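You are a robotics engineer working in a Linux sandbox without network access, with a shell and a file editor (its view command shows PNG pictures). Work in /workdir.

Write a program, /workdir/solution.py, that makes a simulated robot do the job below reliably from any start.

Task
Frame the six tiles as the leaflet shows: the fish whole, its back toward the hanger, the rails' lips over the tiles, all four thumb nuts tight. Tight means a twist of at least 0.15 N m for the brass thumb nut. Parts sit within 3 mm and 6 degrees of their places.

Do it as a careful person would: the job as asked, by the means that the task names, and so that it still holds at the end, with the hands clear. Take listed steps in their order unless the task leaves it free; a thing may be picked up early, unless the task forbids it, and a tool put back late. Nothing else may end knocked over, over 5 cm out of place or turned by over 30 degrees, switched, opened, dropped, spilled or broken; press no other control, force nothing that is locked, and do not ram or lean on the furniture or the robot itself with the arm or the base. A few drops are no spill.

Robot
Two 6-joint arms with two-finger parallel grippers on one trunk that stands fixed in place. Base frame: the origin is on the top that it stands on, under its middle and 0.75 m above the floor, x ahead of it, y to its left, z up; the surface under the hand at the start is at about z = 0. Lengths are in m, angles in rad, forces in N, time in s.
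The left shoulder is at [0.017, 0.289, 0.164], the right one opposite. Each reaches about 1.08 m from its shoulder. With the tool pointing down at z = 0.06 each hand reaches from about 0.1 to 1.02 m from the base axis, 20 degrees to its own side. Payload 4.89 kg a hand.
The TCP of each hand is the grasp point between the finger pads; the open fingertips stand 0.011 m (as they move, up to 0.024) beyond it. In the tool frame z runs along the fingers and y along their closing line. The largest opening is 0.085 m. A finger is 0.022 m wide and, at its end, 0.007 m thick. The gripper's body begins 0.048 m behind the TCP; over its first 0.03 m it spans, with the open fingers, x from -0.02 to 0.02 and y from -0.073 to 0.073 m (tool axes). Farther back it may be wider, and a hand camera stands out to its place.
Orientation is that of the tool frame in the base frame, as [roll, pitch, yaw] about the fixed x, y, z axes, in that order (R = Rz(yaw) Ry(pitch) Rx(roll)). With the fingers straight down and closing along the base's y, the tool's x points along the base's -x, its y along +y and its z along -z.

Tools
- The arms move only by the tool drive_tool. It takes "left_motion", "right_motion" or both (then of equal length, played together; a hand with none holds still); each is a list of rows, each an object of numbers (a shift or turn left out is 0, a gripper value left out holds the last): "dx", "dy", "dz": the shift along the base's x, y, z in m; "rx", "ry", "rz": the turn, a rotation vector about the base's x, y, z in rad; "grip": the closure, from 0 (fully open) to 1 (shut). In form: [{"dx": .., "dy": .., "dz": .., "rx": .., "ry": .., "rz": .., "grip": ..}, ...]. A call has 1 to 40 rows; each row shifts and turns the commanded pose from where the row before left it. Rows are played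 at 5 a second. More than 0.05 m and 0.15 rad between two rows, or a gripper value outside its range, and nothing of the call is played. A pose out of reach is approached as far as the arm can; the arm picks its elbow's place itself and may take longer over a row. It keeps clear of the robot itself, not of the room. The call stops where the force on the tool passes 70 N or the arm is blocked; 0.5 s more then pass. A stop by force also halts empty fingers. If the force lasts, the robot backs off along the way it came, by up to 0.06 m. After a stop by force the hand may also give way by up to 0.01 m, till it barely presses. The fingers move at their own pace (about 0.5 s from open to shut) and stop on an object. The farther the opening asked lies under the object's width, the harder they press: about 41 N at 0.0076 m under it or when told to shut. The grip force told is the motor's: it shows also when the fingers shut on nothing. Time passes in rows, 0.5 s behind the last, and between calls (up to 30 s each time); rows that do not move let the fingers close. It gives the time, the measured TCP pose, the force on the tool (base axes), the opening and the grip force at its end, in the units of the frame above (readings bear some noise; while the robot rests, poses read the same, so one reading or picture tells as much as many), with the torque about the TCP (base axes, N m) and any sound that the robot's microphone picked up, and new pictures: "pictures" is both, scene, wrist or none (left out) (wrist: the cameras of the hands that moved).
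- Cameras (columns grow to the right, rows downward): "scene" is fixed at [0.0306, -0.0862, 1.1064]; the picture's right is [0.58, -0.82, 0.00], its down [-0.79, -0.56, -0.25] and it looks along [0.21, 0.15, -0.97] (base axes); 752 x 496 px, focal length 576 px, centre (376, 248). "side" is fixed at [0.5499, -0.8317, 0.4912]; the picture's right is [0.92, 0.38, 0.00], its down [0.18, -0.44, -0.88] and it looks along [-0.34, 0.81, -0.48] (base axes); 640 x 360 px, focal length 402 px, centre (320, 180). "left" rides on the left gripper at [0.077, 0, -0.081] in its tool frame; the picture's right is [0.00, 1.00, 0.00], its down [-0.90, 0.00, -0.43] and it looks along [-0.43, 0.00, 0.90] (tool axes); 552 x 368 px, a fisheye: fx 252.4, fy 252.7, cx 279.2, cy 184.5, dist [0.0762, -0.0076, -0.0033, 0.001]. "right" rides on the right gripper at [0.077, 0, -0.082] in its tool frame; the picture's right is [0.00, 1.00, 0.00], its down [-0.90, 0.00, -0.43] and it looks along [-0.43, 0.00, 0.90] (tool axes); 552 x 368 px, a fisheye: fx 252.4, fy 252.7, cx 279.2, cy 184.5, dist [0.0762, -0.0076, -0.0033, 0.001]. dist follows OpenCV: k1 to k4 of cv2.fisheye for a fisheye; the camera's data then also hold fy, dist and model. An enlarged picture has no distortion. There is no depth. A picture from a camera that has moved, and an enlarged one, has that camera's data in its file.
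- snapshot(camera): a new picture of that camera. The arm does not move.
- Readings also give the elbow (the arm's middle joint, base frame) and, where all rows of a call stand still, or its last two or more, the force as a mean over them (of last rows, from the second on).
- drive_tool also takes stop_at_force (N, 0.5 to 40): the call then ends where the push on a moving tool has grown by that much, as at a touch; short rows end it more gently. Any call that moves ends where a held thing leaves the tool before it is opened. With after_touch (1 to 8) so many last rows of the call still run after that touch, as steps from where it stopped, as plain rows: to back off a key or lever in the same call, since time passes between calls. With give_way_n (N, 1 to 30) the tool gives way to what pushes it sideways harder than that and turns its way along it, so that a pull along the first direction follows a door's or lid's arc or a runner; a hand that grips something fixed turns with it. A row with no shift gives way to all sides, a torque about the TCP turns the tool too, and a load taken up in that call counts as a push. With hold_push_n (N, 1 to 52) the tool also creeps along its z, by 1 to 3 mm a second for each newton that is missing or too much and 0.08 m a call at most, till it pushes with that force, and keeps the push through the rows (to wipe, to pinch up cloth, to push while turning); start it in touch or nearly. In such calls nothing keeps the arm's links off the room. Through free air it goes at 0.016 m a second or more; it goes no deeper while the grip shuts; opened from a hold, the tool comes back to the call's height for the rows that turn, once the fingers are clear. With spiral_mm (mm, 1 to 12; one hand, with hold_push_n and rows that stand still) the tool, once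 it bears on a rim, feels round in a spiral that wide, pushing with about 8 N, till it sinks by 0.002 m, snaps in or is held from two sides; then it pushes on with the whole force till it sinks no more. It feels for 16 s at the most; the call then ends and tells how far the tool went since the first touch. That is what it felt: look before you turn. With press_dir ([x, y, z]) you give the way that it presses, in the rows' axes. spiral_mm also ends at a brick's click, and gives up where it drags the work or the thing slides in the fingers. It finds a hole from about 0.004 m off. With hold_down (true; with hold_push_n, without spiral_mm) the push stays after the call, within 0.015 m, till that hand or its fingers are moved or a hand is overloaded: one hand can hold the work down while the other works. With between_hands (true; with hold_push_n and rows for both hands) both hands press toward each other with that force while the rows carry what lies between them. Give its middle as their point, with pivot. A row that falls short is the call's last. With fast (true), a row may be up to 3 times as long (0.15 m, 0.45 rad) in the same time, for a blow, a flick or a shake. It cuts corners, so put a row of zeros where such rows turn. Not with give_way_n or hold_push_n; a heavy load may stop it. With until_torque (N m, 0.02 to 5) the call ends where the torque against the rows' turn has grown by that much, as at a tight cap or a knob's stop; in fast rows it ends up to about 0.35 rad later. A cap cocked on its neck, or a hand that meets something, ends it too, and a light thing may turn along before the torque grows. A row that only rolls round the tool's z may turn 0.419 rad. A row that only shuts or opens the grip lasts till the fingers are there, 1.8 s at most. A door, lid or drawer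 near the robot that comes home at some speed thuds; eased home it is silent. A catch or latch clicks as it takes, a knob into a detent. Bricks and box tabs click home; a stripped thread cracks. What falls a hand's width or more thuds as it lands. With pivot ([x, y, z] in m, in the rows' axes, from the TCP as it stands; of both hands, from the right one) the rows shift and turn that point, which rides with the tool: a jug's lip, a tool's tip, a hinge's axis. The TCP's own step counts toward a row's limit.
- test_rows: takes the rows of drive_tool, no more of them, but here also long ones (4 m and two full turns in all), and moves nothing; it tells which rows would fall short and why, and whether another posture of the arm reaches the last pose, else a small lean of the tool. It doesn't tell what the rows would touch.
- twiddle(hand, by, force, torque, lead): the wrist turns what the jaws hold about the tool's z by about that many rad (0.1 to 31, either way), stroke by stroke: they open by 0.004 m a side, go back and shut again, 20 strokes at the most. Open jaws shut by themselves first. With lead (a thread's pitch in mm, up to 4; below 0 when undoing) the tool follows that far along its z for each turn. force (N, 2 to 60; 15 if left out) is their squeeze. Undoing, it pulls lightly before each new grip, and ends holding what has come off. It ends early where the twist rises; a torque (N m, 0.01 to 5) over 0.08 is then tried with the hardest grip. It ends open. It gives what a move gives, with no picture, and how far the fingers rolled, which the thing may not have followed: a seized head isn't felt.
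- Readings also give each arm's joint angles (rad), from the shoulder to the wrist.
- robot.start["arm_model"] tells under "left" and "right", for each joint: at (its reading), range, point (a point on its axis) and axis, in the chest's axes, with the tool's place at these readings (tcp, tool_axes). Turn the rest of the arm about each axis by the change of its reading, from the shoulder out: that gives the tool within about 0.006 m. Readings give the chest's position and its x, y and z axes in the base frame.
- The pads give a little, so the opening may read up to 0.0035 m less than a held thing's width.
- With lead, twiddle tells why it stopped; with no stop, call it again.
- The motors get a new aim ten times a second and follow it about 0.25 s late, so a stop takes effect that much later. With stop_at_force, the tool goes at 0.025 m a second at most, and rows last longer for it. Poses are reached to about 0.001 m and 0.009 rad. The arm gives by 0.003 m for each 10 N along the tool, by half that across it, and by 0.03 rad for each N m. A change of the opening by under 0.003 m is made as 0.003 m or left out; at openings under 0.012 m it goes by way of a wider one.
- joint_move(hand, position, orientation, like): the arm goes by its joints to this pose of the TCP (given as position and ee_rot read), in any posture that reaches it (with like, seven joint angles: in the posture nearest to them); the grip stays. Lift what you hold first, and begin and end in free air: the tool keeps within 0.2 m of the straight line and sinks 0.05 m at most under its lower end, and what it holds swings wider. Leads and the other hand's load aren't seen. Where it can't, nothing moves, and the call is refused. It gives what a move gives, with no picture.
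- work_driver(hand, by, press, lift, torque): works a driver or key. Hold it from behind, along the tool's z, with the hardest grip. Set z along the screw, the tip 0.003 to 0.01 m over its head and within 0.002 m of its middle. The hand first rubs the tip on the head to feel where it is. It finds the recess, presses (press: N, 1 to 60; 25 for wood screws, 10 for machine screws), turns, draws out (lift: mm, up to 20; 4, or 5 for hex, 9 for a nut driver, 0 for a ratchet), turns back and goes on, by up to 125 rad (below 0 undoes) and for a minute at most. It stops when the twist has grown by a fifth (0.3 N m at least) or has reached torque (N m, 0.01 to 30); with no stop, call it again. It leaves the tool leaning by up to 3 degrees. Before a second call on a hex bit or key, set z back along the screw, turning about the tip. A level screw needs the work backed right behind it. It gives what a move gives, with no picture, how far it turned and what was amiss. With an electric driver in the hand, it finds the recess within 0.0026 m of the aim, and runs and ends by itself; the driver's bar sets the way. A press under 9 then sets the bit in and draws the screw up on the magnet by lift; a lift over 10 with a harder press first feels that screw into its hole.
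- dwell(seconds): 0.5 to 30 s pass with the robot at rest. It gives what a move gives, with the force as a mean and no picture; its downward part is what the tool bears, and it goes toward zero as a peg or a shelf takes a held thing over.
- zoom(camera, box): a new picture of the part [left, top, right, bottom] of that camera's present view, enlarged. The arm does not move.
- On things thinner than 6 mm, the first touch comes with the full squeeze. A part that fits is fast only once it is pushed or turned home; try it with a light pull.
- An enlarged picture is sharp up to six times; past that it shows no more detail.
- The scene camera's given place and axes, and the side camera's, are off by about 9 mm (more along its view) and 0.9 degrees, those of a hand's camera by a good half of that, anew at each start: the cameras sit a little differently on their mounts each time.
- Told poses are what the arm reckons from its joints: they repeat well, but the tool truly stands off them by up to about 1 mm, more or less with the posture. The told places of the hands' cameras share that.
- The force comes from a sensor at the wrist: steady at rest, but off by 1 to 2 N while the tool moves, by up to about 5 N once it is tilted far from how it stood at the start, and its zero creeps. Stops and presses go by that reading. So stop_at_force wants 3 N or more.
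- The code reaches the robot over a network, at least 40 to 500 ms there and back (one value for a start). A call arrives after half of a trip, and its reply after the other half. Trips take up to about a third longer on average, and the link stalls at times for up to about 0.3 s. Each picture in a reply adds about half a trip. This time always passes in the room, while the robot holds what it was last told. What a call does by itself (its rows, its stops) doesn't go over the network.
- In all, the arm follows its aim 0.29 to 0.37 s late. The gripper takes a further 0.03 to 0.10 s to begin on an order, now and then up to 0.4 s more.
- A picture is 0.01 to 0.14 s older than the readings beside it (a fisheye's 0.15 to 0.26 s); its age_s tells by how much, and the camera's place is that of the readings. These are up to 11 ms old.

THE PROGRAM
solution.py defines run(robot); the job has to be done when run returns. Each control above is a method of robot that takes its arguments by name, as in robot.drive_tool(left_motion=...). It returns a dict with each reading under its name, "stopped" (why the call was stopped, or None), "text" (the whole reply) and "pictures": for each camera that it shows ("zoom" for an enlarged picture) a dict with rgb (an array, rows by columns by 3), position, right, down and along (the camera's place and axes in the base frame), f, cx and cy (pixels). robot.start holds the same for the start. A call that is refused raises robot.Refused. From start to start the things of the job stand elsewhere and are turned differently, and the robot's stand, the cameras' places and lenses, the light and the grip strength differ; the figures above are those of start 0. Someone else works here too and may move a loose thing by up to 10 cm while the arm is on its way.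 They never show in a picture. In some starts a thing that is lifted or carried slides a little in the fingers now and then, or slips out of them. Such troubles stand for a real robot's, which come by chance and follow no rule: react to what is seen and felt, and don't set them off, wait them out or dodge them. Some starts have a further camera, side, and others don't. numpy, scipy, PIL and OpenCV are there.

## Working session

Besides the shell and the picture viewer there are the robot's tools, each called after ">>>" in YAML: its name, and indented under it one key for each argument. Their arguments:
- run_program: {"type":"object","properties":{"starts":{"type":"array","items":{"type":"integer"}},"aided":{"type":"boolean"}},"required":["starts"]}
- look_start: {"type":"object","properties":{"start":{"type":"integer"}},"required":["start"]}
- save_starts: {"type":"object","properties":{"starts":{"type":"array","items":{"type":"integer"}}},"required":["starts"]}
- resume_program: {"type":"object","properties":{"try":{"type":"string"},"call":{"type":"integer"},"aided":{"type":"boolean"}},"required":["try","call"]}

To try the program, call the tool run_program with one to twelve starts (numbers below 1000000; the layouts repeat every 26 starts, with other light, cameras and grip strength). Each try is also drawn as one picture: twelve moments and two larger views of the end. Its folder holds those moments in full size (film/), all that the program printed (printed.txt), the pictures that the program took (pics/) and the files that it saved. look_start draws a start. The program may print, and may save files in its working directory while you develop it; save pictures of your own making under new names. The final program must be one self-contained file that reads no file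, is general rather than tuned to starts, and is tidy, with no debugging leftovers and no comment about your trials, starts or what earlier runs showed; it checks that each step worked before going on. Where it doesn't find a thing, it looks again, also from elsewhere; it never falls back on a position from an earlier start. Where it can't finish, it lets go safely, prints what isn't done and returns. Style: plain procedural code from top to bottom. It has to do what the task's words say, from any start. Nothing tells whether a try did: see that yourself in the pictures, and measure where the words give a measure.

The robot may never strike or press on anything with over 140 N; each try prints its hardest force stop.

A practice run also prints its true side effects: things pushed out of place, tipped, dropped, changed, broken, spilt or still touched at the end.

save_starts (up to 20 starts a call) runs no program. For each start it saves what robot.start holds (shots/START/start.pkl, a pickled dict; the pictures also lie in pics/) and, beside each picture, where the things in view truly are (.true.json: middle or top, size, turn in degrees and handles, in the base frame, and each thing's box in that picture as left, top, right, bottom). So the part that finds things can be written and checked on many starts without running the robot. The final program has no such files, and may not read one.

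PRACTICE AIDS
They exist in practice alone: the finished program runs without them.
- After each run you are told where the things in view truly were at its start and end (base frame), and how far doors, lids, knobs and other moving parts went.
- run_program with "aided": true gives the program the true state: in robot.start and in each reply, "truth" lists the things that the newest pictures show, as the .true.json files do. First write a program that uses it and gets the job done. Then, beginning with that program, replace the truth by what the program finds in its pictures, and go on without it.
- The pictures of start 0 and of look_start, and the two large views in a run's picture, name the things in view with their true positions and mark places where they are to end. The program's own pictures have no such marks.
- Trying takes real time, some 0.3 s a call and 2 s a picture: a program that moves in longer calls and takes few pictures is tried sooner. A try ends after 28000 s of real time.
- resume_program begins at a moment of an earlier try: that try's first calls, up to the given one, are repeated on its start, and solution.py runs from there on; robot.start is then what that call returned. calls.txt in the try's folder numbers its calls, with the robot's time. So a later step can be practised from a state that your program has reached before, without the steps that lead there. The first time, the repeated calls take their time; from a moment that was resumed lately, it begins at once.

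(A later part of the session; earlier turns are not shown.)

```bash
cd /workdir; cat src/50_plan.py src/55_calibrate.py src/60_survey.py
```

```text
# ---------------------------------------------------------------- keeping clear
# Arms, pole and loads are stood in for by balls: rows of (x, y, z, radius). A load is a shape and its pose in the hand.

def other(hand):
    return HANDS[1 - HANDS.index(hand)]


def chain(a, b, radius, count):
    """Balls along the line from a to b, which may hold many lines."""
    centres = a[..., None, :] + np.linspace(0, 1, count)[:, None] * (b - a)[..., None, :]
    return np.concatenate([centres, np.full((*centres.shape[:-1], 1), radius)], axis=-1)


def up_the_hand(yaw, lean, roll):
    level = np.exp(1j * yaw) * (np.sin(lean) * np.cos(roll) - 1j * np.sin(roll))
    return np.stack([level.real, level.imag, np.cos(lean) * np.cos(roll)], axis=-1)


def polar_of(hand, spots):
    """Spots as (the arm's heading, the wrist's distance from the arm's base, its height, its winding, lean, roll)."""
    yaw, lean, roll = np.moveaxis(spots[..., 3:], -1, 0)
    wrist = spots[..., :3] + HAND_LENGTH * up_the_hand(yaw, lean, roll)
    offset = wrist[..., :2] - ARM_BASE[hand]
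    distance = np.maximum(np.linalg.norm(offset, axis=-1), WRIST_ASIDE + MM)
    heading = wrapped(np.arctan2(offset[..., 1], offset[..., 0]) - INWARD[hand] * np.arcsin(WRIST_ASIDE / distance))
    return np.stack([heading, distance, wrist[..., 2], yaw - heading, lean, roll], axis=-1)


def spots_from_polar(hand, polar):
    heading, distance, z, winding, lean, roll = np.moveaxis(np.asarray(polar, float), -1, 0)
    bearing = heading + INWARD[hand] * np.arcsin(WRIST_ASIDE / distance)
    x, y = ARM_BASE[hand]
    wrist = np.stack([x + distance * np.cos(bearing), y + distance * np.sin(bearing), z], axis=-1)
    tcp = wrist - HAND_LENGTH * up_the_hand(winding + heading, lean, roll)
    return np.concatenate([tcp, np.stack([winding + heading, lean, roll], axis=-1)], axis=-1)


def arm_balls(hand, spots):
    """For each spot the balls of the arm's trunk end (base to elbow) and wrist end, and whether all are in reach."""
    heading, distance, z, winding, lean, roll = polar_of(hand, spots).T
    ahead = np.stack([np.cos(heading), np.sin(heading), 0 * z], axis=1)
    aside = INWARD[hand] * np.stack([-np.sin(heading), np.cos(heading), 0 * z], axis=1)
    up = np.array([0, 0, 1.0])
    tip = np.arctan2(*up_the_hand(winding, lean, roll).T[::2])
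    link = np.cos(tip)[:, None] * ahead - np.sin(tip)[:, None] * up
    out, rise = np.sqrt(distance ** 2 - WRIST_ASIDE ** 2) - 0.1 * np.cos(tip), z + 0.1 * np.sin(tip) - 0.164
    span = np.hypot(out, rise)
    slope = np.arctan2(out, rise) - np.arccos(np.clip((0.425 ** 2 + span ** 2 - 0.392 ** 2) / (0.85 * span), -1, 1))
    hub = np.array([*ARM_BASE[hand], 0.164]) + 0 * ahead
    elbow = hub + 0.425 * (np.sin(slope)[:, None] * ahead + np.cos(slope)[:, None] * up)
    wrist = hub + out[:, None] * ahead + rise[:, None] * up
    trunk_end = [chain(hub - 0.15 * up, hub - 0.13 * up, 0.074, 2), chain(hub - 0.09 * up, hub + 0.015 * up, 0.062, 4),
                 chain(hub + 0.05 * aside, hub + 0.165 * aside, 0.065, 4),
                 chain(hub + 0.138 * aside, elbow + 0.138 * aside, 0.055, 11),
                 chain(elbow + 0.01 * aside, elbow + 0.15 * aside, 0.06, 4)]
    wrist_end = [chain(elbow + 0.007 * aside, wrist + 0.007 * aside, 0.043, 12),
                 chain(wrist - 0.015 * aside, wrist + WRIST_ASIDE * aside, 0.043, 5),
                 chain(wrist + WRIST_ASIDE * aside - 0.025 * link, wrist + WRIST_ASIDE * aside + 0.1 * link, 0.043, 5)]
    reached = (abs(heading) < 2.9) & (abs(winding) < WRIST_RANGE) & (span > 0.16) & (span < 0.795) & (distance > 0.22)
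    return np.concatenate(trunk_end, axis=1), np.concatenate(wrist_end, axis=1), bool(reached.all())


def hand_balls(spots, gap, load=None):
    """For each spot the balls of the gripper, its camera and the load."""
    half, tip = gap / MM / 2, -fingertip_drop(gap) / MM
    balls = [(0, 0, z, 42) for z in (90, 120, 150, 180, 210, 240, 270)]
    balls += [(-80, 0, 97, 22), (-84, 0, 117, 22), (-55, 0, 120, 14), (49, 0, 85, 19), (49, 0, 115, 19)]
    for side in (-1, 1):
        balls += [(x, side * (half + 3.5), tip + 3.5, 3.5) for x in (-8, 0, 8)]
        balls += [(x, side * (half + 5), tip + 12, 5.5) for x in (-6, 6)]
        balls += [(x, side * (half + 8), tip + 23, 8.5) for x in (-4, 4)]
        balls += [(0, side * (half + 9), tip + 36, 14), (0, side * (half * 0.8 + 22), 32, 18),
                  (0, side * (half * 0.3 + 42), 60, 21)]
    balls = np.array(balls, float) * MM
    if load is not None:
        (left, front, _), (right, back, top) = load[0]["outline"]
        radius, middle = 1.2 * top / 2 + 2 * MM, top / 2
        lines = [chain(np.array([left + middle, y, middle]), np.array([right - middle, y, middle]), radius,
                       1 + int((right - left) / 0.022)) for y in (front + middle, back - middle)]
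        balls = np.vstack([balls] + [np.c_[moved(load[1], line[:, :3]), line[:, 3]] for line in lines])
    centres = spots[:, None, :3] + balls[:, :3] @ Rotation.from_euler("ZYX", spots[:, 3:]).inv().as_matrix()
    return np.concatenate([centres, np.broadcast_to(balls[:, 3:], (*centres.shape[:2], 1))], axis=-1)


@cache
def whole_arm(hand, *spot):
    spots = np.array([spot])
    return np.concatenate([*arm_balls(hand, spots)[:2], hand_balls(spots, FULL_GAP)], axis=1)[0]


def between(balls, others):
    """The least gap between two sets of balls."""
    balls = balls.reshape(-1, 4)
    return float((cdist(balls[:, :3], others[:, :3]) - balls[:, 3:] - others[:, 3]).min())


def from_other_arm(hand, balls, idle):
    """The gap to the other arm at its idle spot, or else parked where it leaves most room; ample gaps count alike."""
    gap = -1.0
    for spot in parking_spots(other(hand)) if idle is None else [idle]:
        gap = max(gap, between(balls, whole_arm(other(hand), *spot)) - ARMS_APART)
        if gap > AMPLE:
            return AMPLE
    return gap


def from_things(balls, things):
    """The least gap between balls and things, given as (pose, shape) pairs."""
    balls = balls.reshape(-1, 4)
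    return min([1.0] + [float((from_box(moved(inv(pose), balls[:, :3]), box) - balls[:, 3]).min())
                        for pose, shape in things for box in shape["bulk"]])


def from_leaflet(balls):
    """The least gap to the leaflet's stand, a wedge under the sloping sheet, and to the wall behind it."""
    if cell["leaflet"] is None:
        return 1.0
    balls = balls.reshape(-1, 4)
    x, y, z = moved(inv(cell["leaflet"]), balls[:, :3]).T
    width, depth, height = LEAFLET
    beyond = np.stack([np.abs(x) - width / 2, (z * depth - y * height) / np.hypot(depth, height)])
    beyond[1] = np.maximum(beyond[1], z - height)
    wedge = np.linalg.norm(np.maximum(beyond, 0), axis=0) + np.minimum(beyond.max(axis=0), 0)
    wall = cell["leaflet"][0, 3] + WALL_BEHIND_LEAFLET - balls[:, 0]
    return float((np.minimum(wedge, wall) - balls[:, 3]).min())


def from_outskirts(balls):
    """The least gap to the space over the bench's far corners and ends, where other people's things stand."""
    return float(min((from_box(balls[..., :3], box) - balls[..., 3]).min() for box in OUTSKIRTS))


def clearance(hand, spots, gap, load=None, idle=None, travelling=False):
    """How far the arm keeps from the room, itself and the other arm; below 0 if it can't."""
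    spots = np.atleast_2d(spots)
    trunk_end, wrist_end, reached = arm_balls(hand, spots)
    if not reached:
        return -1.0
    gripper = hand_balls(spots, gap, load)
    arm = np.concatenate([trunk_end, wrist_end, gripper], axis=1)
    own = np.linalg.norm(gripper[:, :, None, :3] - trunk_end[:, None, :, :3], axis=-1)
    return float(min((own - gripper[:, :, None, 3] - trunk_end[:, None, :, 3]).min(), between(arm, POLE),
                     from_leaflet(arm), from_outskirts(gripper) + 0.015 if travelling else 1.0,
                     from_other_arm(hand, arm, idle)))


def aloft(spot, gap, load=None):
    """The spot drawn back to the lowest height at which the hand may travel there."""
    for z in TRAVEL_HEIGHTS:
        raised = at_height(spot, max(z, spot[2]))
        if from_outskirts(hand_balls(raised[None], gap, load)) > 0:
            break
    return raised


def leg(hand, start, end, swung):
    """Closely spaced spots from start to end, in a straight line or swung round the arm's base."""
    a, b = (polar_of(hand, start), polar_of(hand, end)) if swung else (start, end)
    length = np.linalg.norm((b - a)[:3] * ([max(a[1], b[1]), 1, 1] if swung else 1))
    count = int(np.ceil(max(length / 0.04, np.abs(end - start)[3:].sum() / 0.125, 1)))
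    line = a + np.linspace(0, 1, count + 1)[1:, None] * (b - a)
    return spots_from_polar(hand, line) if swung else line


def find_path(hand, start, goal, gap, load=None, idle=None):
    """Spots that lead from start to goal with room to spare, or None. A cramped start is left the roomiest way."""
    def room(spots):
        return clearance(hand, spots, gap, load, idle, travelling=True)

    if room(goal) < 0:
        return None
    generator = np.random.default_rng(0)
    routes = [[goal]] + [[via, goal] for via in parking_spots(hand)[:3] if load is None]
    routes += [[np.array([*goal[:2], start[2], *goal[3:]]), goal], [np.array([*start[:2], goal[2], *start[3:]]), goal]]
    for _ in range(120):
        vias = []
        for share in np.sort(generator.uniform(-0.2, 1.2, generator.integers(1, 3))):
            via = start + np.clip(share + [0, 0, 0, *generator.normal(0, 0.5, 3)], 0, 1) * (goal - start)
            via[:2] += generator.normal(0, 0.1, 2)
            via[2] = generator.choice([via[2], via[2] + 0.04, max(start[2], goal[2]), via[2] + 0.12 * (load is None)])
            vias.append(via)
        routes.append(vias + [goal])
    routes.sort(key=lambda route: np.linalg.norm(np.diff([start, *route], axis=0) * SPOT_SCALE * [1, 1, 2, 1, 1, 1], axis=1).sum())
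    least = min(room(start), room(goal))
    for need in (min(0.02, least - 0.002), min(0.006, least - 0.003)):
        for route, swung in product(routes, (False, True)):
            path = np.vstack([leg(hand, a, b, swung) for a, b in zip([start, *route], route)])
            if path[:, 2].min() < min(start[2], goal[2]) - 0.003:
                continue
            if room(path[::-4]) >= need and room(path) >= need and room(path[min(2, len(path) - 1):]) >= 0:
                return path
    return None


def path_to(hand, goal, gap, load, idle):
    """A clear path from where the hand is, which first lifts it to the travel height, or None."""
    widest = max(gap, gap_of(hand))
    lifted = aloft(spot_of(hand), widest, load)
    path = find_path(hand, lifted, goal, widest, load, idle)
    return None if path is None else [lifted, *path]


def follow(hand, path, **options):
    """Takes the hand along a path, and tells whether it got to the end."""
    if path is None or move(hand, *path, **options):
        return False
    if 0.003 < np.abs((spot_of(hand) - path[-1]) * SPOT_SCALE).max() < 0.04:
        move(hand, path[-1])
    return bool(np.abs((spot_of(hand) - path[-1]) * SPOT_SCALE).max() < 0.004)


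@cache
def parking_spots(hand):
    """Spots where an idle arm may wait, turned outward by these angles, the handiest first."""
    return [spots_from_polar(hand, [-INWARD[hand] * np.radians(angle), distance, PARKING_HEIGHT + HAND_LENGTH, 0, 0, 0])
            for angle, distance in ((65, 0.36), (100, 0.36), (30, 0.33), (130, 0.33), (160, 0.3), (-30, 0.3))]


def park(hand, spot):
    if np.allclose(spot_of(hand), spot, atol=0.01):
        return True
    return follow(hand, path_to(hand, spot, 0, None, spot_of(other(hand))))


def idle_places(hand, spots, gap, load=None):
    """Where the other arm may wait while this one is at these spots: its present spot first, if that will do."""
    places = [spot_of(other(hand))] + parking_spots(other(hand))
    rooms = [clearance(hand, spots, gap, load, place) for place in places]
    return [places[number] for number in np.argsort(-np.round(rooms, 3), kind="stable") if rooms[number] > 0.001]


def travel(hand, goal, gap, load=None, later=()):
    """Takes the hand to the goal, and tells whether it got there. An empty hand takes on the gap on its way.

    The other arm is first moved to where it leaves room, for the spots that come later as well if it can.
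    """
    places = idle_places(hand, np.array([goal, *later]), gap, load) or idle_places(hand, goal[None], gap, load)
    for place in places[:3]:
        path = path_to(hand, goal, gap, load, place)
        if path is None:
            continue
        if park(other(hand), place):
            return follow(hand, path, pace=CARRYING_PACE) if load else follow(hand, path, gap=gap)
        if load is None and park(hand, parking_spots(hand)[0]) and park(other(hand), place):
            return follow(hand, path_to(hand, goal, gap, None, place), gap=gap)
    return False


def windings(hand, pose):
    """The spots for this pose of the hand, one for each way the wrist can be wound."""
    spots = [spot_for(pose, yaw_of(pose) + turns * 2 * np.pi) for turns in (-1, 0, 1)]
    return [spot for spot in spots if abs(polar_of(hand, spot)[3]) < WRIST_RANGE]

# ---------------------------------------------------------------- getting bearings

def board_points(margin):
    return outline_corners(SHAPES["board"], cell["board"], margin)


def area_round(pose, reach):
    return pose[:2, 3] + [[-reach], [reach]]


def scene_views():
    """The scene camera's views with the arms parked in one way after another, as each way hides other things."""
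    for number in (2, 1, 0, 3, 4):
        for hand in HANDS + HANDS[:1]:
            park(hand, parking_spots(hand)[number])
        yield look("scene")


def overview():
    """The board and the leaflet as the scene camera sees them; None for one that it doesn't find."""
    board = leaflet = None
    for view in scene_views():
        board = find_board(view, BENCH, 0.65) if board is None else board
        leaflet = find_leaflet(view) if leaflet is None else leaflet
        if board is not None and leaflet is not None:
            return levelled(fit_flat(view, "board", board)[0], 0), leaflet
    return board, leaflet


def viewing_spot(hand, place, number):
    """One of nine spots over a place, high and low and all round, if it leaves the arm ample room."""
    over = spot_at(*place[:2, 3], (0.19, 0.11)[number % 2])
    over[3] = polar_of(hand, over)[0] + np.radians(37.5) * (number - 4)
    side = (0.055, 0.055, -0.055, -0.055)[number % 4]
    offsets = [(-0.03, side), (0.02, side), (-0.03, -side), (0.02, -side), (0, 0), (0.05, 0)]
    spots = [spot_at(*moved(pose_of(over), [x, y, 0]), over[3]) for x, y in offsets]
    return next((spot for spot in spots if clearance(hand, spot, FULL_GAP, travelling=True) > 0.02), None)


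def sight_board(view):
    """The board's pose in the frame of a camera that is not yet calibrated, or None."""
    pose = find_board(view, area_round(cell["board"], 0.25), 0.4)
    if pose is None:
        return None
    for reach in (8 * MM, 3 * MM):
        pose, share = fit_pose([view], SHAPES["board"], pose, [0.01] * 3 + [0.02] * 3, reach, 0.03, WIDE_REACHES)
    return inv(view["pose"]) @ pose if share > 0.55 else None


def solve_mount(cameras, sightings):
    """The camera's correction and the board's x, y and yaw that agree best with these sightings."""
    corners = [(x, y, 0.02) for x, y in STUDS]

    def misses(x):
        gaps = [moved(camera @ small_move(x) @ sighting, corners) - moved(pose_at(x[6], x[7], 0, x[8]), corners)
                for camera, sighting in zip(cameras, sightings)]
        return np.concatenate([np.ravel(gaps), 0.1 * x[:6]])

    guess = cameras[-1] @ sightings[-1]
    return least_squares(misses, [0] * 6 + [*guess[:2, 3], yaw_of(guess)], loss="cauchy", f_scale=2 * MM).x


def calibrate_hand(hand):
    """Finds how the hand's camera sits on its mount, and where the board lies, from views all round."""
    views, cameras, sightings = [], [], []
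    for number in range(9):
        spot = viewing_spot(hand, cell["board"], number)
        if spot is None or not travel(hand, spot, FULL_GAP):
            continue
        view = look(hand, board_points(0.025 if views else 0.06))
        sighting = sight_board(view)
        if sighting is None:
            continue
        views.append(view)
        cameras.append(view["pose"] @ inv(cell["correction"][hand]))
        sightings.append(sighting)
        rough = solve_mount(cameras, sightings)
        cell["correction"][hand], cell["board"] = small_move(rough), pose_at(rough[6], rough[7], 0, rough[8])
    if len(views) < 5:
        return False
    for view, camera in zip(views, cameras):
        view["pose"] = camera @ cell["correction"][hand]

    def place(x, view):
        return view["pose"] @ inv(small_move(x)) @ inv(view["pose"]) @ cell["board"] @ pose_at(x[6], x[7], 0, x[8])

    x, share = fit_edges(views, SHAPES["board"], place, [0.005] * 3 + [0.01] * 6)
    cell["correction"][hand] = cell["correction"][hand] @ small_move(x)
    cell["board"] = cell["board"] @ pose_at(x[6], x[7], 0, x[8])
    note("calibrated", hand, len(views), share)
    return share > 0.55


def get_bearings():
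    """Finds the board and the leaflet and calibrates the cameras on the board. Tells whether a hand can work."""
    for hand in HANDS:
        start = spot_of(hand)
        move(hand, np.array([min(start[0], DRAWN_BACK), *start[1:]]))
    for _ in range(3):
        board, leaflet = overview()
        if board is None:
            continue
        cell["board"], cell["leaflet"] = board, None if leaflet is None else pose_at(-SCENE_ERROR) @ leaflet
        cell["hands"] += [hand for hand in HANDS if hand not in cell["hands"] and calibrate_hand(hand)]
        if len(cell["hands"]) == 2 and apart(cell["board"], board) < 2 * SCENE_ERROR:
            break
    if not cell["hands"] or board is None:
        return False
    shift, camera = cell["board"] @ inv(same_way_round(board)), cell["lens"]["scene"]["pose"]
    cell["correction"]["scene"] = inv(camera) @ shift @ camera
    cell["leaflet"] = None if leaflet is None else shift @ leaflet
    return True

# ---------------------------------------------------------------- keeping track of the loose parts
# A part is a dict of its kind, colour and pose, the distance from which it was seen, and whether it is sure
# to lie the right way up.

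def footprint(kind, pose, margin=0.0):
    """Balls along a part that lies at this pose, as wide as it is and a margin wider."""
    (left, front, _), (right, back, _) = SHAPES[kind]["outline"]
    radius = (back - front) / 2
    ends = moved(pose, [(left + radius, front + radius, 0), (right - radius, front + radius, 0)])
    return chain(*ends, radius + margin, 1 + int((right - left) / 0.02))


def lies_flat(part):
    return part["pose"][2, 3] == 0 and part["pose"][2, 2] == 1


def solids(parts):
    return [(part["pose"], SHAPES[part["kind"]]) for part in parts]


def find_parts(view, kinds):
    """The parts of these kinds that a view shows lying on the bench."""
    plan = from_above(view, BENCH, 12 * MM)
    if plan is None:
        return []
    field, eye, found = edge_field(*plan[1:]), view["pose"][:3, 3], []
    for kind in kinds:
        least_score, least_likeness = CERTAINTY[kind]
        for score, pose in best_matches(plan[0], field, outline_stencils(kind), 8, 0.02):
            taken = solids(found) + [(cell["board"], SHAPES["board"])]
            if score < least_score or from_things(footprint(kind, pose, -6 * MM), taken) < 0:
                continue
            if from_leaflet(chain(pose[:3, 3], eye, 0, 40)) < 0:
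                continue
            likeness, colour, pose = read_part(view, kind, pose)
            if likeness > least_likeness:
                found.append({"kind": kind, "colour": colour, "pose": levelled(pose, 0),
                              "range": np.linalg.norm(pose[:3, 3] - eye)})
    return found


def alike(a, b):
    return a["kind"] == b["kind"] and a["colour"] == b["colour"]


def forget(part):
    cell["parts"] = [known for known in cell["parts"] if known is not part]


def take_stock(view, kinds=tuple(KIT)):
    """Brings the list of parts up to date with a view."""
    for part in find_parts(view, kinds):
        same = next((known for known in cell["parts"] if alike(known, part) and apart(known["pose"], part["pose"]) < 0.015), part)
        if same["range"] > 0.7 * part["range"]:
            same.update(part)
        same.setdefault("sure", not cell["mishap"])
        cell["parts"] = [known for known in cell["parts"] if not (part["colour"] and alike(known, part))
                         and from_things(footprint(part["kind"], part["pose"], -6 * MM), solids([known])) > 0] + [same]


def hand_views(near):
    """The hands' views of the bench from their lookouts, those nearest to a place first if one is given."""
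    lookouts = [(hand, x, -INWARD[hand] * y, -INWARD[hand] * yaw) for group in (LOOKOUTS[:5], LOOKOUTS[5:])
                for hand in cell["hands"][::-1] for x, y, yaw in group]
    if near is not None:
        lookouts.sort(key=lambda lookout: apart(pose_at(*lookout[1:3]), near))
    for hand, x, y, yaw in lookouts:
        spots = [spot for turn in (0, 0.4, -0.4, 0.8, -0.8) for spot in windings(hand, pose_at(x, y, LOOKOUT_HEIGHT, yaw + turn))
                 if clearance(hand, spot, FULL_GAP, travelling=True) > 0.02]
        if spots and travel(hand, spots[0], FULL_GAP):
            yield look(hand)


def close_views(place, reach, numbers):
    """Views of what lies within reach of a place, from these viewing spots; by the nearer hand if it can."""
    rim = moved(pose_at(*place[:3, 3]), [(reach * np.cos(turn), reach * np.sin(turn), 0) for turn in np.arange(8) * np.pi / 4])
    for hand, number in product(sorted(cell["hands"], key=lambda hand: apart(hand_pose(hand), place)), numbers):
        spot = viewing_spot(hand, place, number)
        if spot is not None and travel(hand, spot, FULL_GAP):
            yield look(hand, rim)


def search(found, near=None):
    """Looks over the bench, from one place after another, until found() says so. Tells whether it did."""
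    for views in (hand_views(near), scene_views()):
        for view in views:
            take_stock(view)
            if found():
                return True
    return False


def kit_complete():
    return all(sum(part["kind"] == kind for part in cell["parts"]) >= count for kind, count in KIT.items())
```

```bash
cd /workdir; cat src/70_choose.py src/75_recover.py
```

```text
# ---------------------------------------------------------------- choosing hand and grip
# A slot is a dict of name, kind, colour and pose, the last in the board's frame. It is filled once its part lies there,
# at some offset; done once that is trued up or tight; and idle if a nut was turned on it without taking the thread.

def slot_of(name, kind, pose, colour=None):
    return {"name": name, "kind": kind, "colour": colour, "pose": pose, "offset": np.eye(4),
            "filled": False, "done": False, "idle": False}


def leaflet_steps():
    """The slots in the leaflet's order, in groups whose order within is free."""
    tiles = [[slot_of(f"{colour} tile", "tile", pose_at(column * TILE_PITCH, row * TILE_PITCH / 2, BOARD_TOP), colour)]
             for colour, (column, row) in TILE_PLACES.items()]
    x, y = STUDS[0]
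    short = [slot_of(f"short rail at the {end}", "short rail", pose_at(side * x, 0, BOARD_TOP, side * np.pi / 2))
             for side, end in ((1, "tail"), (-1, "head"))]
    long = [slot_of(f"long rail at the {edge}", "long rail", pose_at(0, side * y, BOARD_TOP, (side > 0) * np.pi))
            for side, edge in ((1, "back"), (-1, "belly"))]
    nuts = [slot_of(f"thumb nut {number + 1}", "nut", pose_at(*stud, FRAME_TOP)) for number, stud in enumerate(STUDS)]
    return tiles + [short, long, nuts]


def fitted(but=None):
    """The parts that sit on the board, as (pose, shape) pairs."""
    return [(cell["board"] @ slot["pose"], SHAPES[slot["kind"]])
            for step in cell["steps"] for slot in step if slot["filled"] and slot is not but]


def assembly():
    """The board and the parts that sit on it as one shape."""
    whole = dict(SHAPES["board"])
    for pose, shape in fitted():
        pose = inv(cell["board"]) @ pose
        whole["lines"] = whole["lines"] + [moved(pose, line) for line in shape["lines"]]
        whole["boxes"] = whole["boxes"] + [np.sort(moved(pose, box), axis=0) for box in shape["boxes"]]
        whole["rings"] = whole["rings"] + [(*moved(pose, ring[:3]), *ring[3:]) for ring in shape["rings"]]
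        whole["posts"] = whole["posts"] + [post + [*pose[:2, 3], 0, pose[2, 3], pose[2, 3]] for post in shape["posts"]]
    return whole


def things(but=None):
    loose = [(part["pose"], SHAPES[part["kind"]]) for part in cell["parts"] if part is not but]
    return loose + [(cell["board"], SHAPES["board"])] + fitted(but)


def grip_width(kind, grip):
    """The width between the fingers: the part's thickness if they close on its top and bottom."""
    return SHAPES[kind]["outline"][1, 2] if abs(grip[2, 1]) > 0.7 else GRIPS[kind][1]


def open_gap(kind, grip):
    return grip_width(kind, grip) + GRIP_PLAY


def grips(kind):
    """The hand's upright poses on a part of this kind, with which it can be put in its slot."""
    side, width, tip, turns = GRIPS[kind]
    return [pose_at(0, side, tip + fingertip_drop(width), 2 * np.pi * turn / turns) for turn in range(turns)]


def to_surface(kind, direction):
    """How far it is from a part's middle to the surface of its outline, in a direction given in its own axes."""
    return (np.ptp(SHAPES[kind]["outline"], axis=0) / 2 / np.maximum(np.abs(direction), 1e-3)).min()


def leaning_grips(part):
    """The hand's poses on a part however it lies, at all leans, each with the pads' lower corners as deep as they go."""
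    kind, pose, others, found = part["kind"], part["pose"], things(but=part), []
    closings = [grip[:3, 1] for grip in grips(kind)] + [(0, 0, 1), (0, 0, -1)]
    for (x, y, z), lean, slide in product(closings @ pose[:3, :3].T, LEANS, RAIL_SLIDES if "rail" in kind else [0]):
        hand = pose_of(spot_at(*moved(pose @ middle_of(kind), [slide, 0, 0]), np.arctan2(-x, y), 0, np.arcsin(np.clip(z, -1, 1))))
        width, top = grip_width(kind, inv(pose) @ hand), to_surface(kind, hand[:3, 2] @ pose[:3, :3])
        tip = pose_of(spot_at(lean=lean)) @ pose_at(-7 * MM * np.clip(2 * lean, -1, 1), 0, fingertip_drop(width))
        for rise in np.arange(-2 * MM if "rail" in kind else -5 * MM, min(top, 0.024) - 2.5 * MM, MM) if abs(z) < STEEPEST_GRIP else ():
            deep = hand @ pose_at(z=rise) @ tip
            balls = hand_balls(spot_for(deep, 0)[None], width + GRIP_PLAY / 2)[0]
            if min((balls[:, 2] - balls[:, 3]).min(), from_things(balls, others)) > 2 * MM:
                found.append(inv(pose) @ deep)
                break
    return found


def ease(hand, kind, grip, spots, others):
    """How roomy it is to come down to these spots and grip or let go there: 1 if amply, below 0 if not at all.

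    It counts for less each time that the hand has failed there.
    """
    gap, load = open_gap(kind, grip), (SHAPES[kind], inv(grip))
    way = np.vstack([np.linspace(spot, aloft(spot, gap, load), 3) for spot in spots])
    arm = clearance(hand, way, gap, load)
    if arm <= 0:
        return -1.0
    gripper = hand_balls(way, gap)
    over_bench = (gripper[..., 2] - gripper[..., 3])[gripper[..., 3] > 0.01].min()
    failures = sum(failed == hand and np.abs((spot - spots[0]) * SPOT_SCALE).max() < 0.03 for failed, spot in cell["failures"])
    return min(1.0, arm / 0.015, from_things(gripper, others) / (5 * MM), over_bench / 0.012) * 0.5 ** failures


def picks(part, ways):
    """The ways to take a part with one of these grips: (ease, hand, the grip's number, the grip, the spot)."""
    found = [(ease(hand, part["kind"], grip, [spot], things(but=part)), hand, number, grip, spot)
             for hand in cell["hands"] for number, grip in enumerate(ways) for spot in windings(hand, part["pose"] @ grip)]
    return [pick for pick in found if pick[0] > 0]


def stand_off(slot, grip):
    """Where a tile is set down, in its slot's frame: off the ribs, and off a neighbour that is in a finger's way."""
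    if slot["kind"] != "tile":
        return np.eye(4)
    column, row = TILE_PLACES[slot["colour"]]
    laid = {TILE_PLACES[s["colour"]] for step in cell["steps"] for s in step if s["filled"] and s["kind"] == "tile"}
    across = int(abs(grip[1, 1]) > 0.5)
    out = np.array([column, row]) * OFF_THE_RIBS
    if laid & ({(column, -row)} if across else {(column - 1, row), (column + 1, row)}):
        out[across] *= STAND_OFF / OFF_THE_RIBS
        return pose_at(*out) if out[across] else None
    return pose_at(*out)


def puts(slot):
    """The ways to fill a slot: (ease, hand, the grip's number, the spot, the stroke a nut can be turned by, cost)."""
    found, kind = [], slot["kind"]
    for hand, (number, grip) in product(cell["hands"], enumerate(grips(kind))):
        offset = stand_off(slot, grip)
        for spot in [] if offset is None else windings(hand, cell["board"] @ slot["pose"] @ offset @ grip):
            for stroke in STROKES if kind == "nut" else [0.0]:
                sweep = np.linspace(spot, spot - spot_at(yaw=stroke), 1 + int(stroke / 0.3))
                cost = 0.5 * np.linalg.norm(offset[:2, 3]) / STAND_OFF - 0.3 * stroke
                found.append((ease(hand, kind, grip, sweep, []), hand, number, spot, stroke, cost))
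                if found[-1][0] >= 1:
                    break
    return [put for put in found if put[0] > 0]


def plans(parts, ways_in):
    """The ways to bring one of the parts straight to a slot, given as pairs of a slot and a put; best first."""
    found = []
    for part in filter(lies_flat, parts):
        for pick_ease, hand, number, grip, pick in picks(part, grips(part["kind"])):
            for slot, (put_ease, put_hand, put_number, put, stroke, cost) in ways_in:
                if hand != put_hand or (number != put_number and slot["kind"] != "nut"):
                    continue
                effort = np.abs((put - pick) * SPOT_SCALE).sum() + np.abs((spot_of(hand) - pick) * SPOT_SCALE).sum()
                cost += 0.3 * effort + 4 * max(0, np.linalg.norm(pick[:2] - ARM_BASE[hand]) - 0.7)
                found.append({"part": part, "slot": slot, "hand": hand, "grip": grip, "pick": pick, "put": put,
                              "stroke": stroke, "ease": min(pick_ease, put_ease), "cost": cost})
    return sorted(found, key=lambda plan: plan["cost"] - 4 * plan["ease"])


def free_places(part):
    """Poses on the bench with ample room all round for this part, the nearest first."""
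    places = [pose_at(x, y, 0, yaw_of(part["pose"]) + turn) for x in np.arange(0.14, 0.43, 0.03)
              for y in np.arange(-0.33, 0.34, 0.03) for turn in np.radians([0, 45, -45, 90, -90])]
    places.sort(key=lambda pose: apart(pose, part["pose"]) + 0.04 * abs(yaw_of(inv(pose) @ part["pose"])))
    for pose in places:
        balls = footprint(part["kind"], pose, 0.03)
        if from_things(balls, things(but=part)) > 0 and from_leaflet(balls) > 0.015:
            yield pose


def laying(kind, grip):
    """The hand's pose over a place for laying a part down as nearly upright as it can without letting it fall far.

    Also gives a cost for the tilt that is left, the fall and the hand's own tilt.
    """
    spots = np.array([spot_at(lean=lean, roll=roll) for lean, roll in LAYING_TILTS])
    ups = Rotation.from_euler("ZYX", spots[:, 3:]).as_matrix()[:, 2]
    corners, balls = outline_corners(SHAPES[kind], inv(grip)), hand_balls(spots, open_gap(kind, grip))
    heights = np.maximum(-(ups @ corners.T).min(axis=1), (1.4 * balls[..., 3] - balls[..., 2]).max(axis=1))
    costs = np.arccos(np.clip(ups @ grip[2, :3], -1, 1)) + 25 * (heights + ups @ corners.mean(axis=0))
    costs += 0.15 * np.abs(spots[:, 4:]).sum(axis=1)
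    hand = pose_at(z=heights[costs.argmin()]) @ pose_of(spots[costs.argmin()])
    return inv(levelled(hand @ inv(grip), 0)) @ hand, costs.min()


def detours(parts, ways_in):
    """The ways to move a part that lies awkwardly to a free place, from which it can be taken upright; best first."""
    enough, found = 0.95 * max(put[0] for _, put in ways_in), []
    for part in parts:
        kind, ways_out = part["kind"], []
        for pick_ease, hand, _, grip, pick in picks(part, leaning_grips(part)):
            over, cost = laying(kind, grip)
            tip = moved(inv(middle_of(kind)) @ grip, [0, 0, -fingertip_drop(grip_width(kind, grip))])
            cost += 5 * abs(tip[0]) + 30 * max(0, tip @ grip[:3, 2])
            ways_out.append({"part": part, "slot": None, "hand": hand, "grip": grip, "pick": pick, "over": over,
                             "ease": pick_ease, "cost": 3 * cost + 0.5 * np.abs(pick[4:]).sum() - 1.5 * pick_ease})
        places = list(islice((pose for pose in islice(free_places(part), 200 if ways_out else 0)
                              if any(plan["ease"] >= enough for plan in plans([dict(part, pose=pose)], ways_in))), 16))
        for plan in sorted(ways_out, key=lambda plan: plan["cost"])[:12] if places else ():
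            spots = [spot for pose in places for spot in windings(plan["hand"], pose @ plan["over"])]
            eases = [ease(plan["hand"], kind, plan["grip"], [spot], things(but=part)) for spot in spots]
            if max(eases, default=0) > 0.3:
                found.append(dict(plan, put=spots[np.argmax(np.array(eases) - [0.01 * abs(spot - plan["pick"])[3] for spot in spots])]))
    return sorted(found, key=lambda plan: plan["cost"])

# ---------------------------------------------------------------- looking for a part that isn't where it was

def candidates(slot):
    return [part for part in cell["parts"] if alike(part, slot)]


def vacant(step):
    return [slot for slot in step if not slot["filled"]]


def all_at_hand(step):
    return len(candidates(step[0])) >= len(vacant(step))


def mislay(place, mishap):
    """Notes where a part was last. After a mishap it may lie any way up."""
    cell["mislaid"], cell["mishap"] = place, cell["mishap"] or mishap
    note("MISLAID", place, mishap)


def lies_in(slot, pose):
    """Whether a part at this pose has come to lie in the slot, near enough to be finished there."""
    offset = inv(cell["board"] @ slot["pose"]) @ pose
    shift, height, tilt, turn = SLOT_REACH[slot["kind"]]
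    return (not slot["idle"] and not differ(offset, np.eye(4), shift, turn) and -3 * MM < offset[2, 3] < height
            and offset[2, 2] > np.cos(tilt))


def examine(step, rough):
    """Looks closely at a rough pose of a part's middle. If such a part as the step wants lies there, takes note of it."""
    kind, colour = step[0]["kind"], step[0]["colour"]
    reach = np.linalg.norm(SHAPES[kind]["outline"][1, :2]) + 0.016
    views = list(islice(close_views(rough, reach, np.roll((3, 5, 7, 1, 4, 2, 6), -cell["attempts"])), 3))
    pose, share = exact_pose(views, kind, rough) if views else (None, 0.0)
    note("examine", kind, colour, rough, pose, share)
    if share < 0.55 or known_already((pose @ middle_of(kind))[:3, 3]):
        return False
    if kind == "tile":
        pose = way_up(views, pose, colour)
    elif kind == "nut":
        pose = pose @ pose_at(yaw=np.arctan2(pose[2, 1], pose[2, 0]))
    if pose is None:
        return False
    for slot in vacant(step):
        if lies_in(slot, pose):
            slot.update(filled=True, offset=inv(cell["board"] @ slot["pose"]) @ pose)
            return True
    flat = pose[2, 2] > np.cos(0.1 if kind == "nut" else 0.04) and pose[2, 3] < 2.5 * MM
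    cell["parts"].append({"kind": kind, "colour": colour, "pose": levelled(pose, 0) if flat else pose, "range": 0.0, "sure": True})
    return True


def make_sure(step):
    """Examines the step's parts that may not lie the right way up."""
    for part in candidates(step[0]):
        if not part["sure"]:
            forget(part)
            examine(step, part["pose"] @ middle_of(part["kind"]))


def look_round(step, place):
    """Looks round a place for a part that the step wants, however it may lie. Tells whether all are at hand then."""
    kind, views = step[0]["kind"], []
    for view in islice(close_views(place, STRAY_REACH, np.roll((4, 6, 2, 0, 8), -cell["attempts"])), 3):
        views.append(view)
        take_stock(view, [kind])
        if all_at_hand(step):
            make_sure(step)
        if all_at_hand(step):
            return True
    if views and apart(place, cell["board"]) < 2 * STRAY_REACH:
        follow_board(views)
    for rough in islice(rough_poses(views, kind, place), 3) if views else ():
        if examine(step, rough) and all_at_hand(step):
            return True
    return False


def match_board(view, guess):
    """The pose near the guess at which the board, with all that sits on it, matches the view best; and how well."""
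    return max((fit_pose([view], assembly(), guess, BOARD_SPREADS, reach, turn, REACHES[:2])
                for reach, turn in ((4 * MM, 0.02), (14 * MM, 0.06))), key=lambda fit: fit[1])


def follow_board(views):
    """Brings the board's pose up to date with the view that shows it best."""
    pose, share = max((match_board(view, cell["board"]) for view in views), key=lambda fit: fit[1])
    if share > 0.6:
        cell["board"] = levelled(pose, 0)


def look_for(step):
    """Looks for what the step lacks: where a part was last, on the board, all over the bench, and then patch by patch."""
    places = [place for place in (cell["mislaid"], cell["board"]) if place is not None]
    if any(look_round(step, place) for place in places):
        return
    cell["searches"] += 1
    if not search(lambda: all_at_hand(step), places[0]):
        patches = [pose_at(x, y) for x in (0.08, 0.24, 0.4) for y in np.arange(-0.48, 0.49, 0.16)]
        for patch in sorted(patches, key=lambda patch: apart(patch, places[0])):
            if look_round(step, patch):
                return
```

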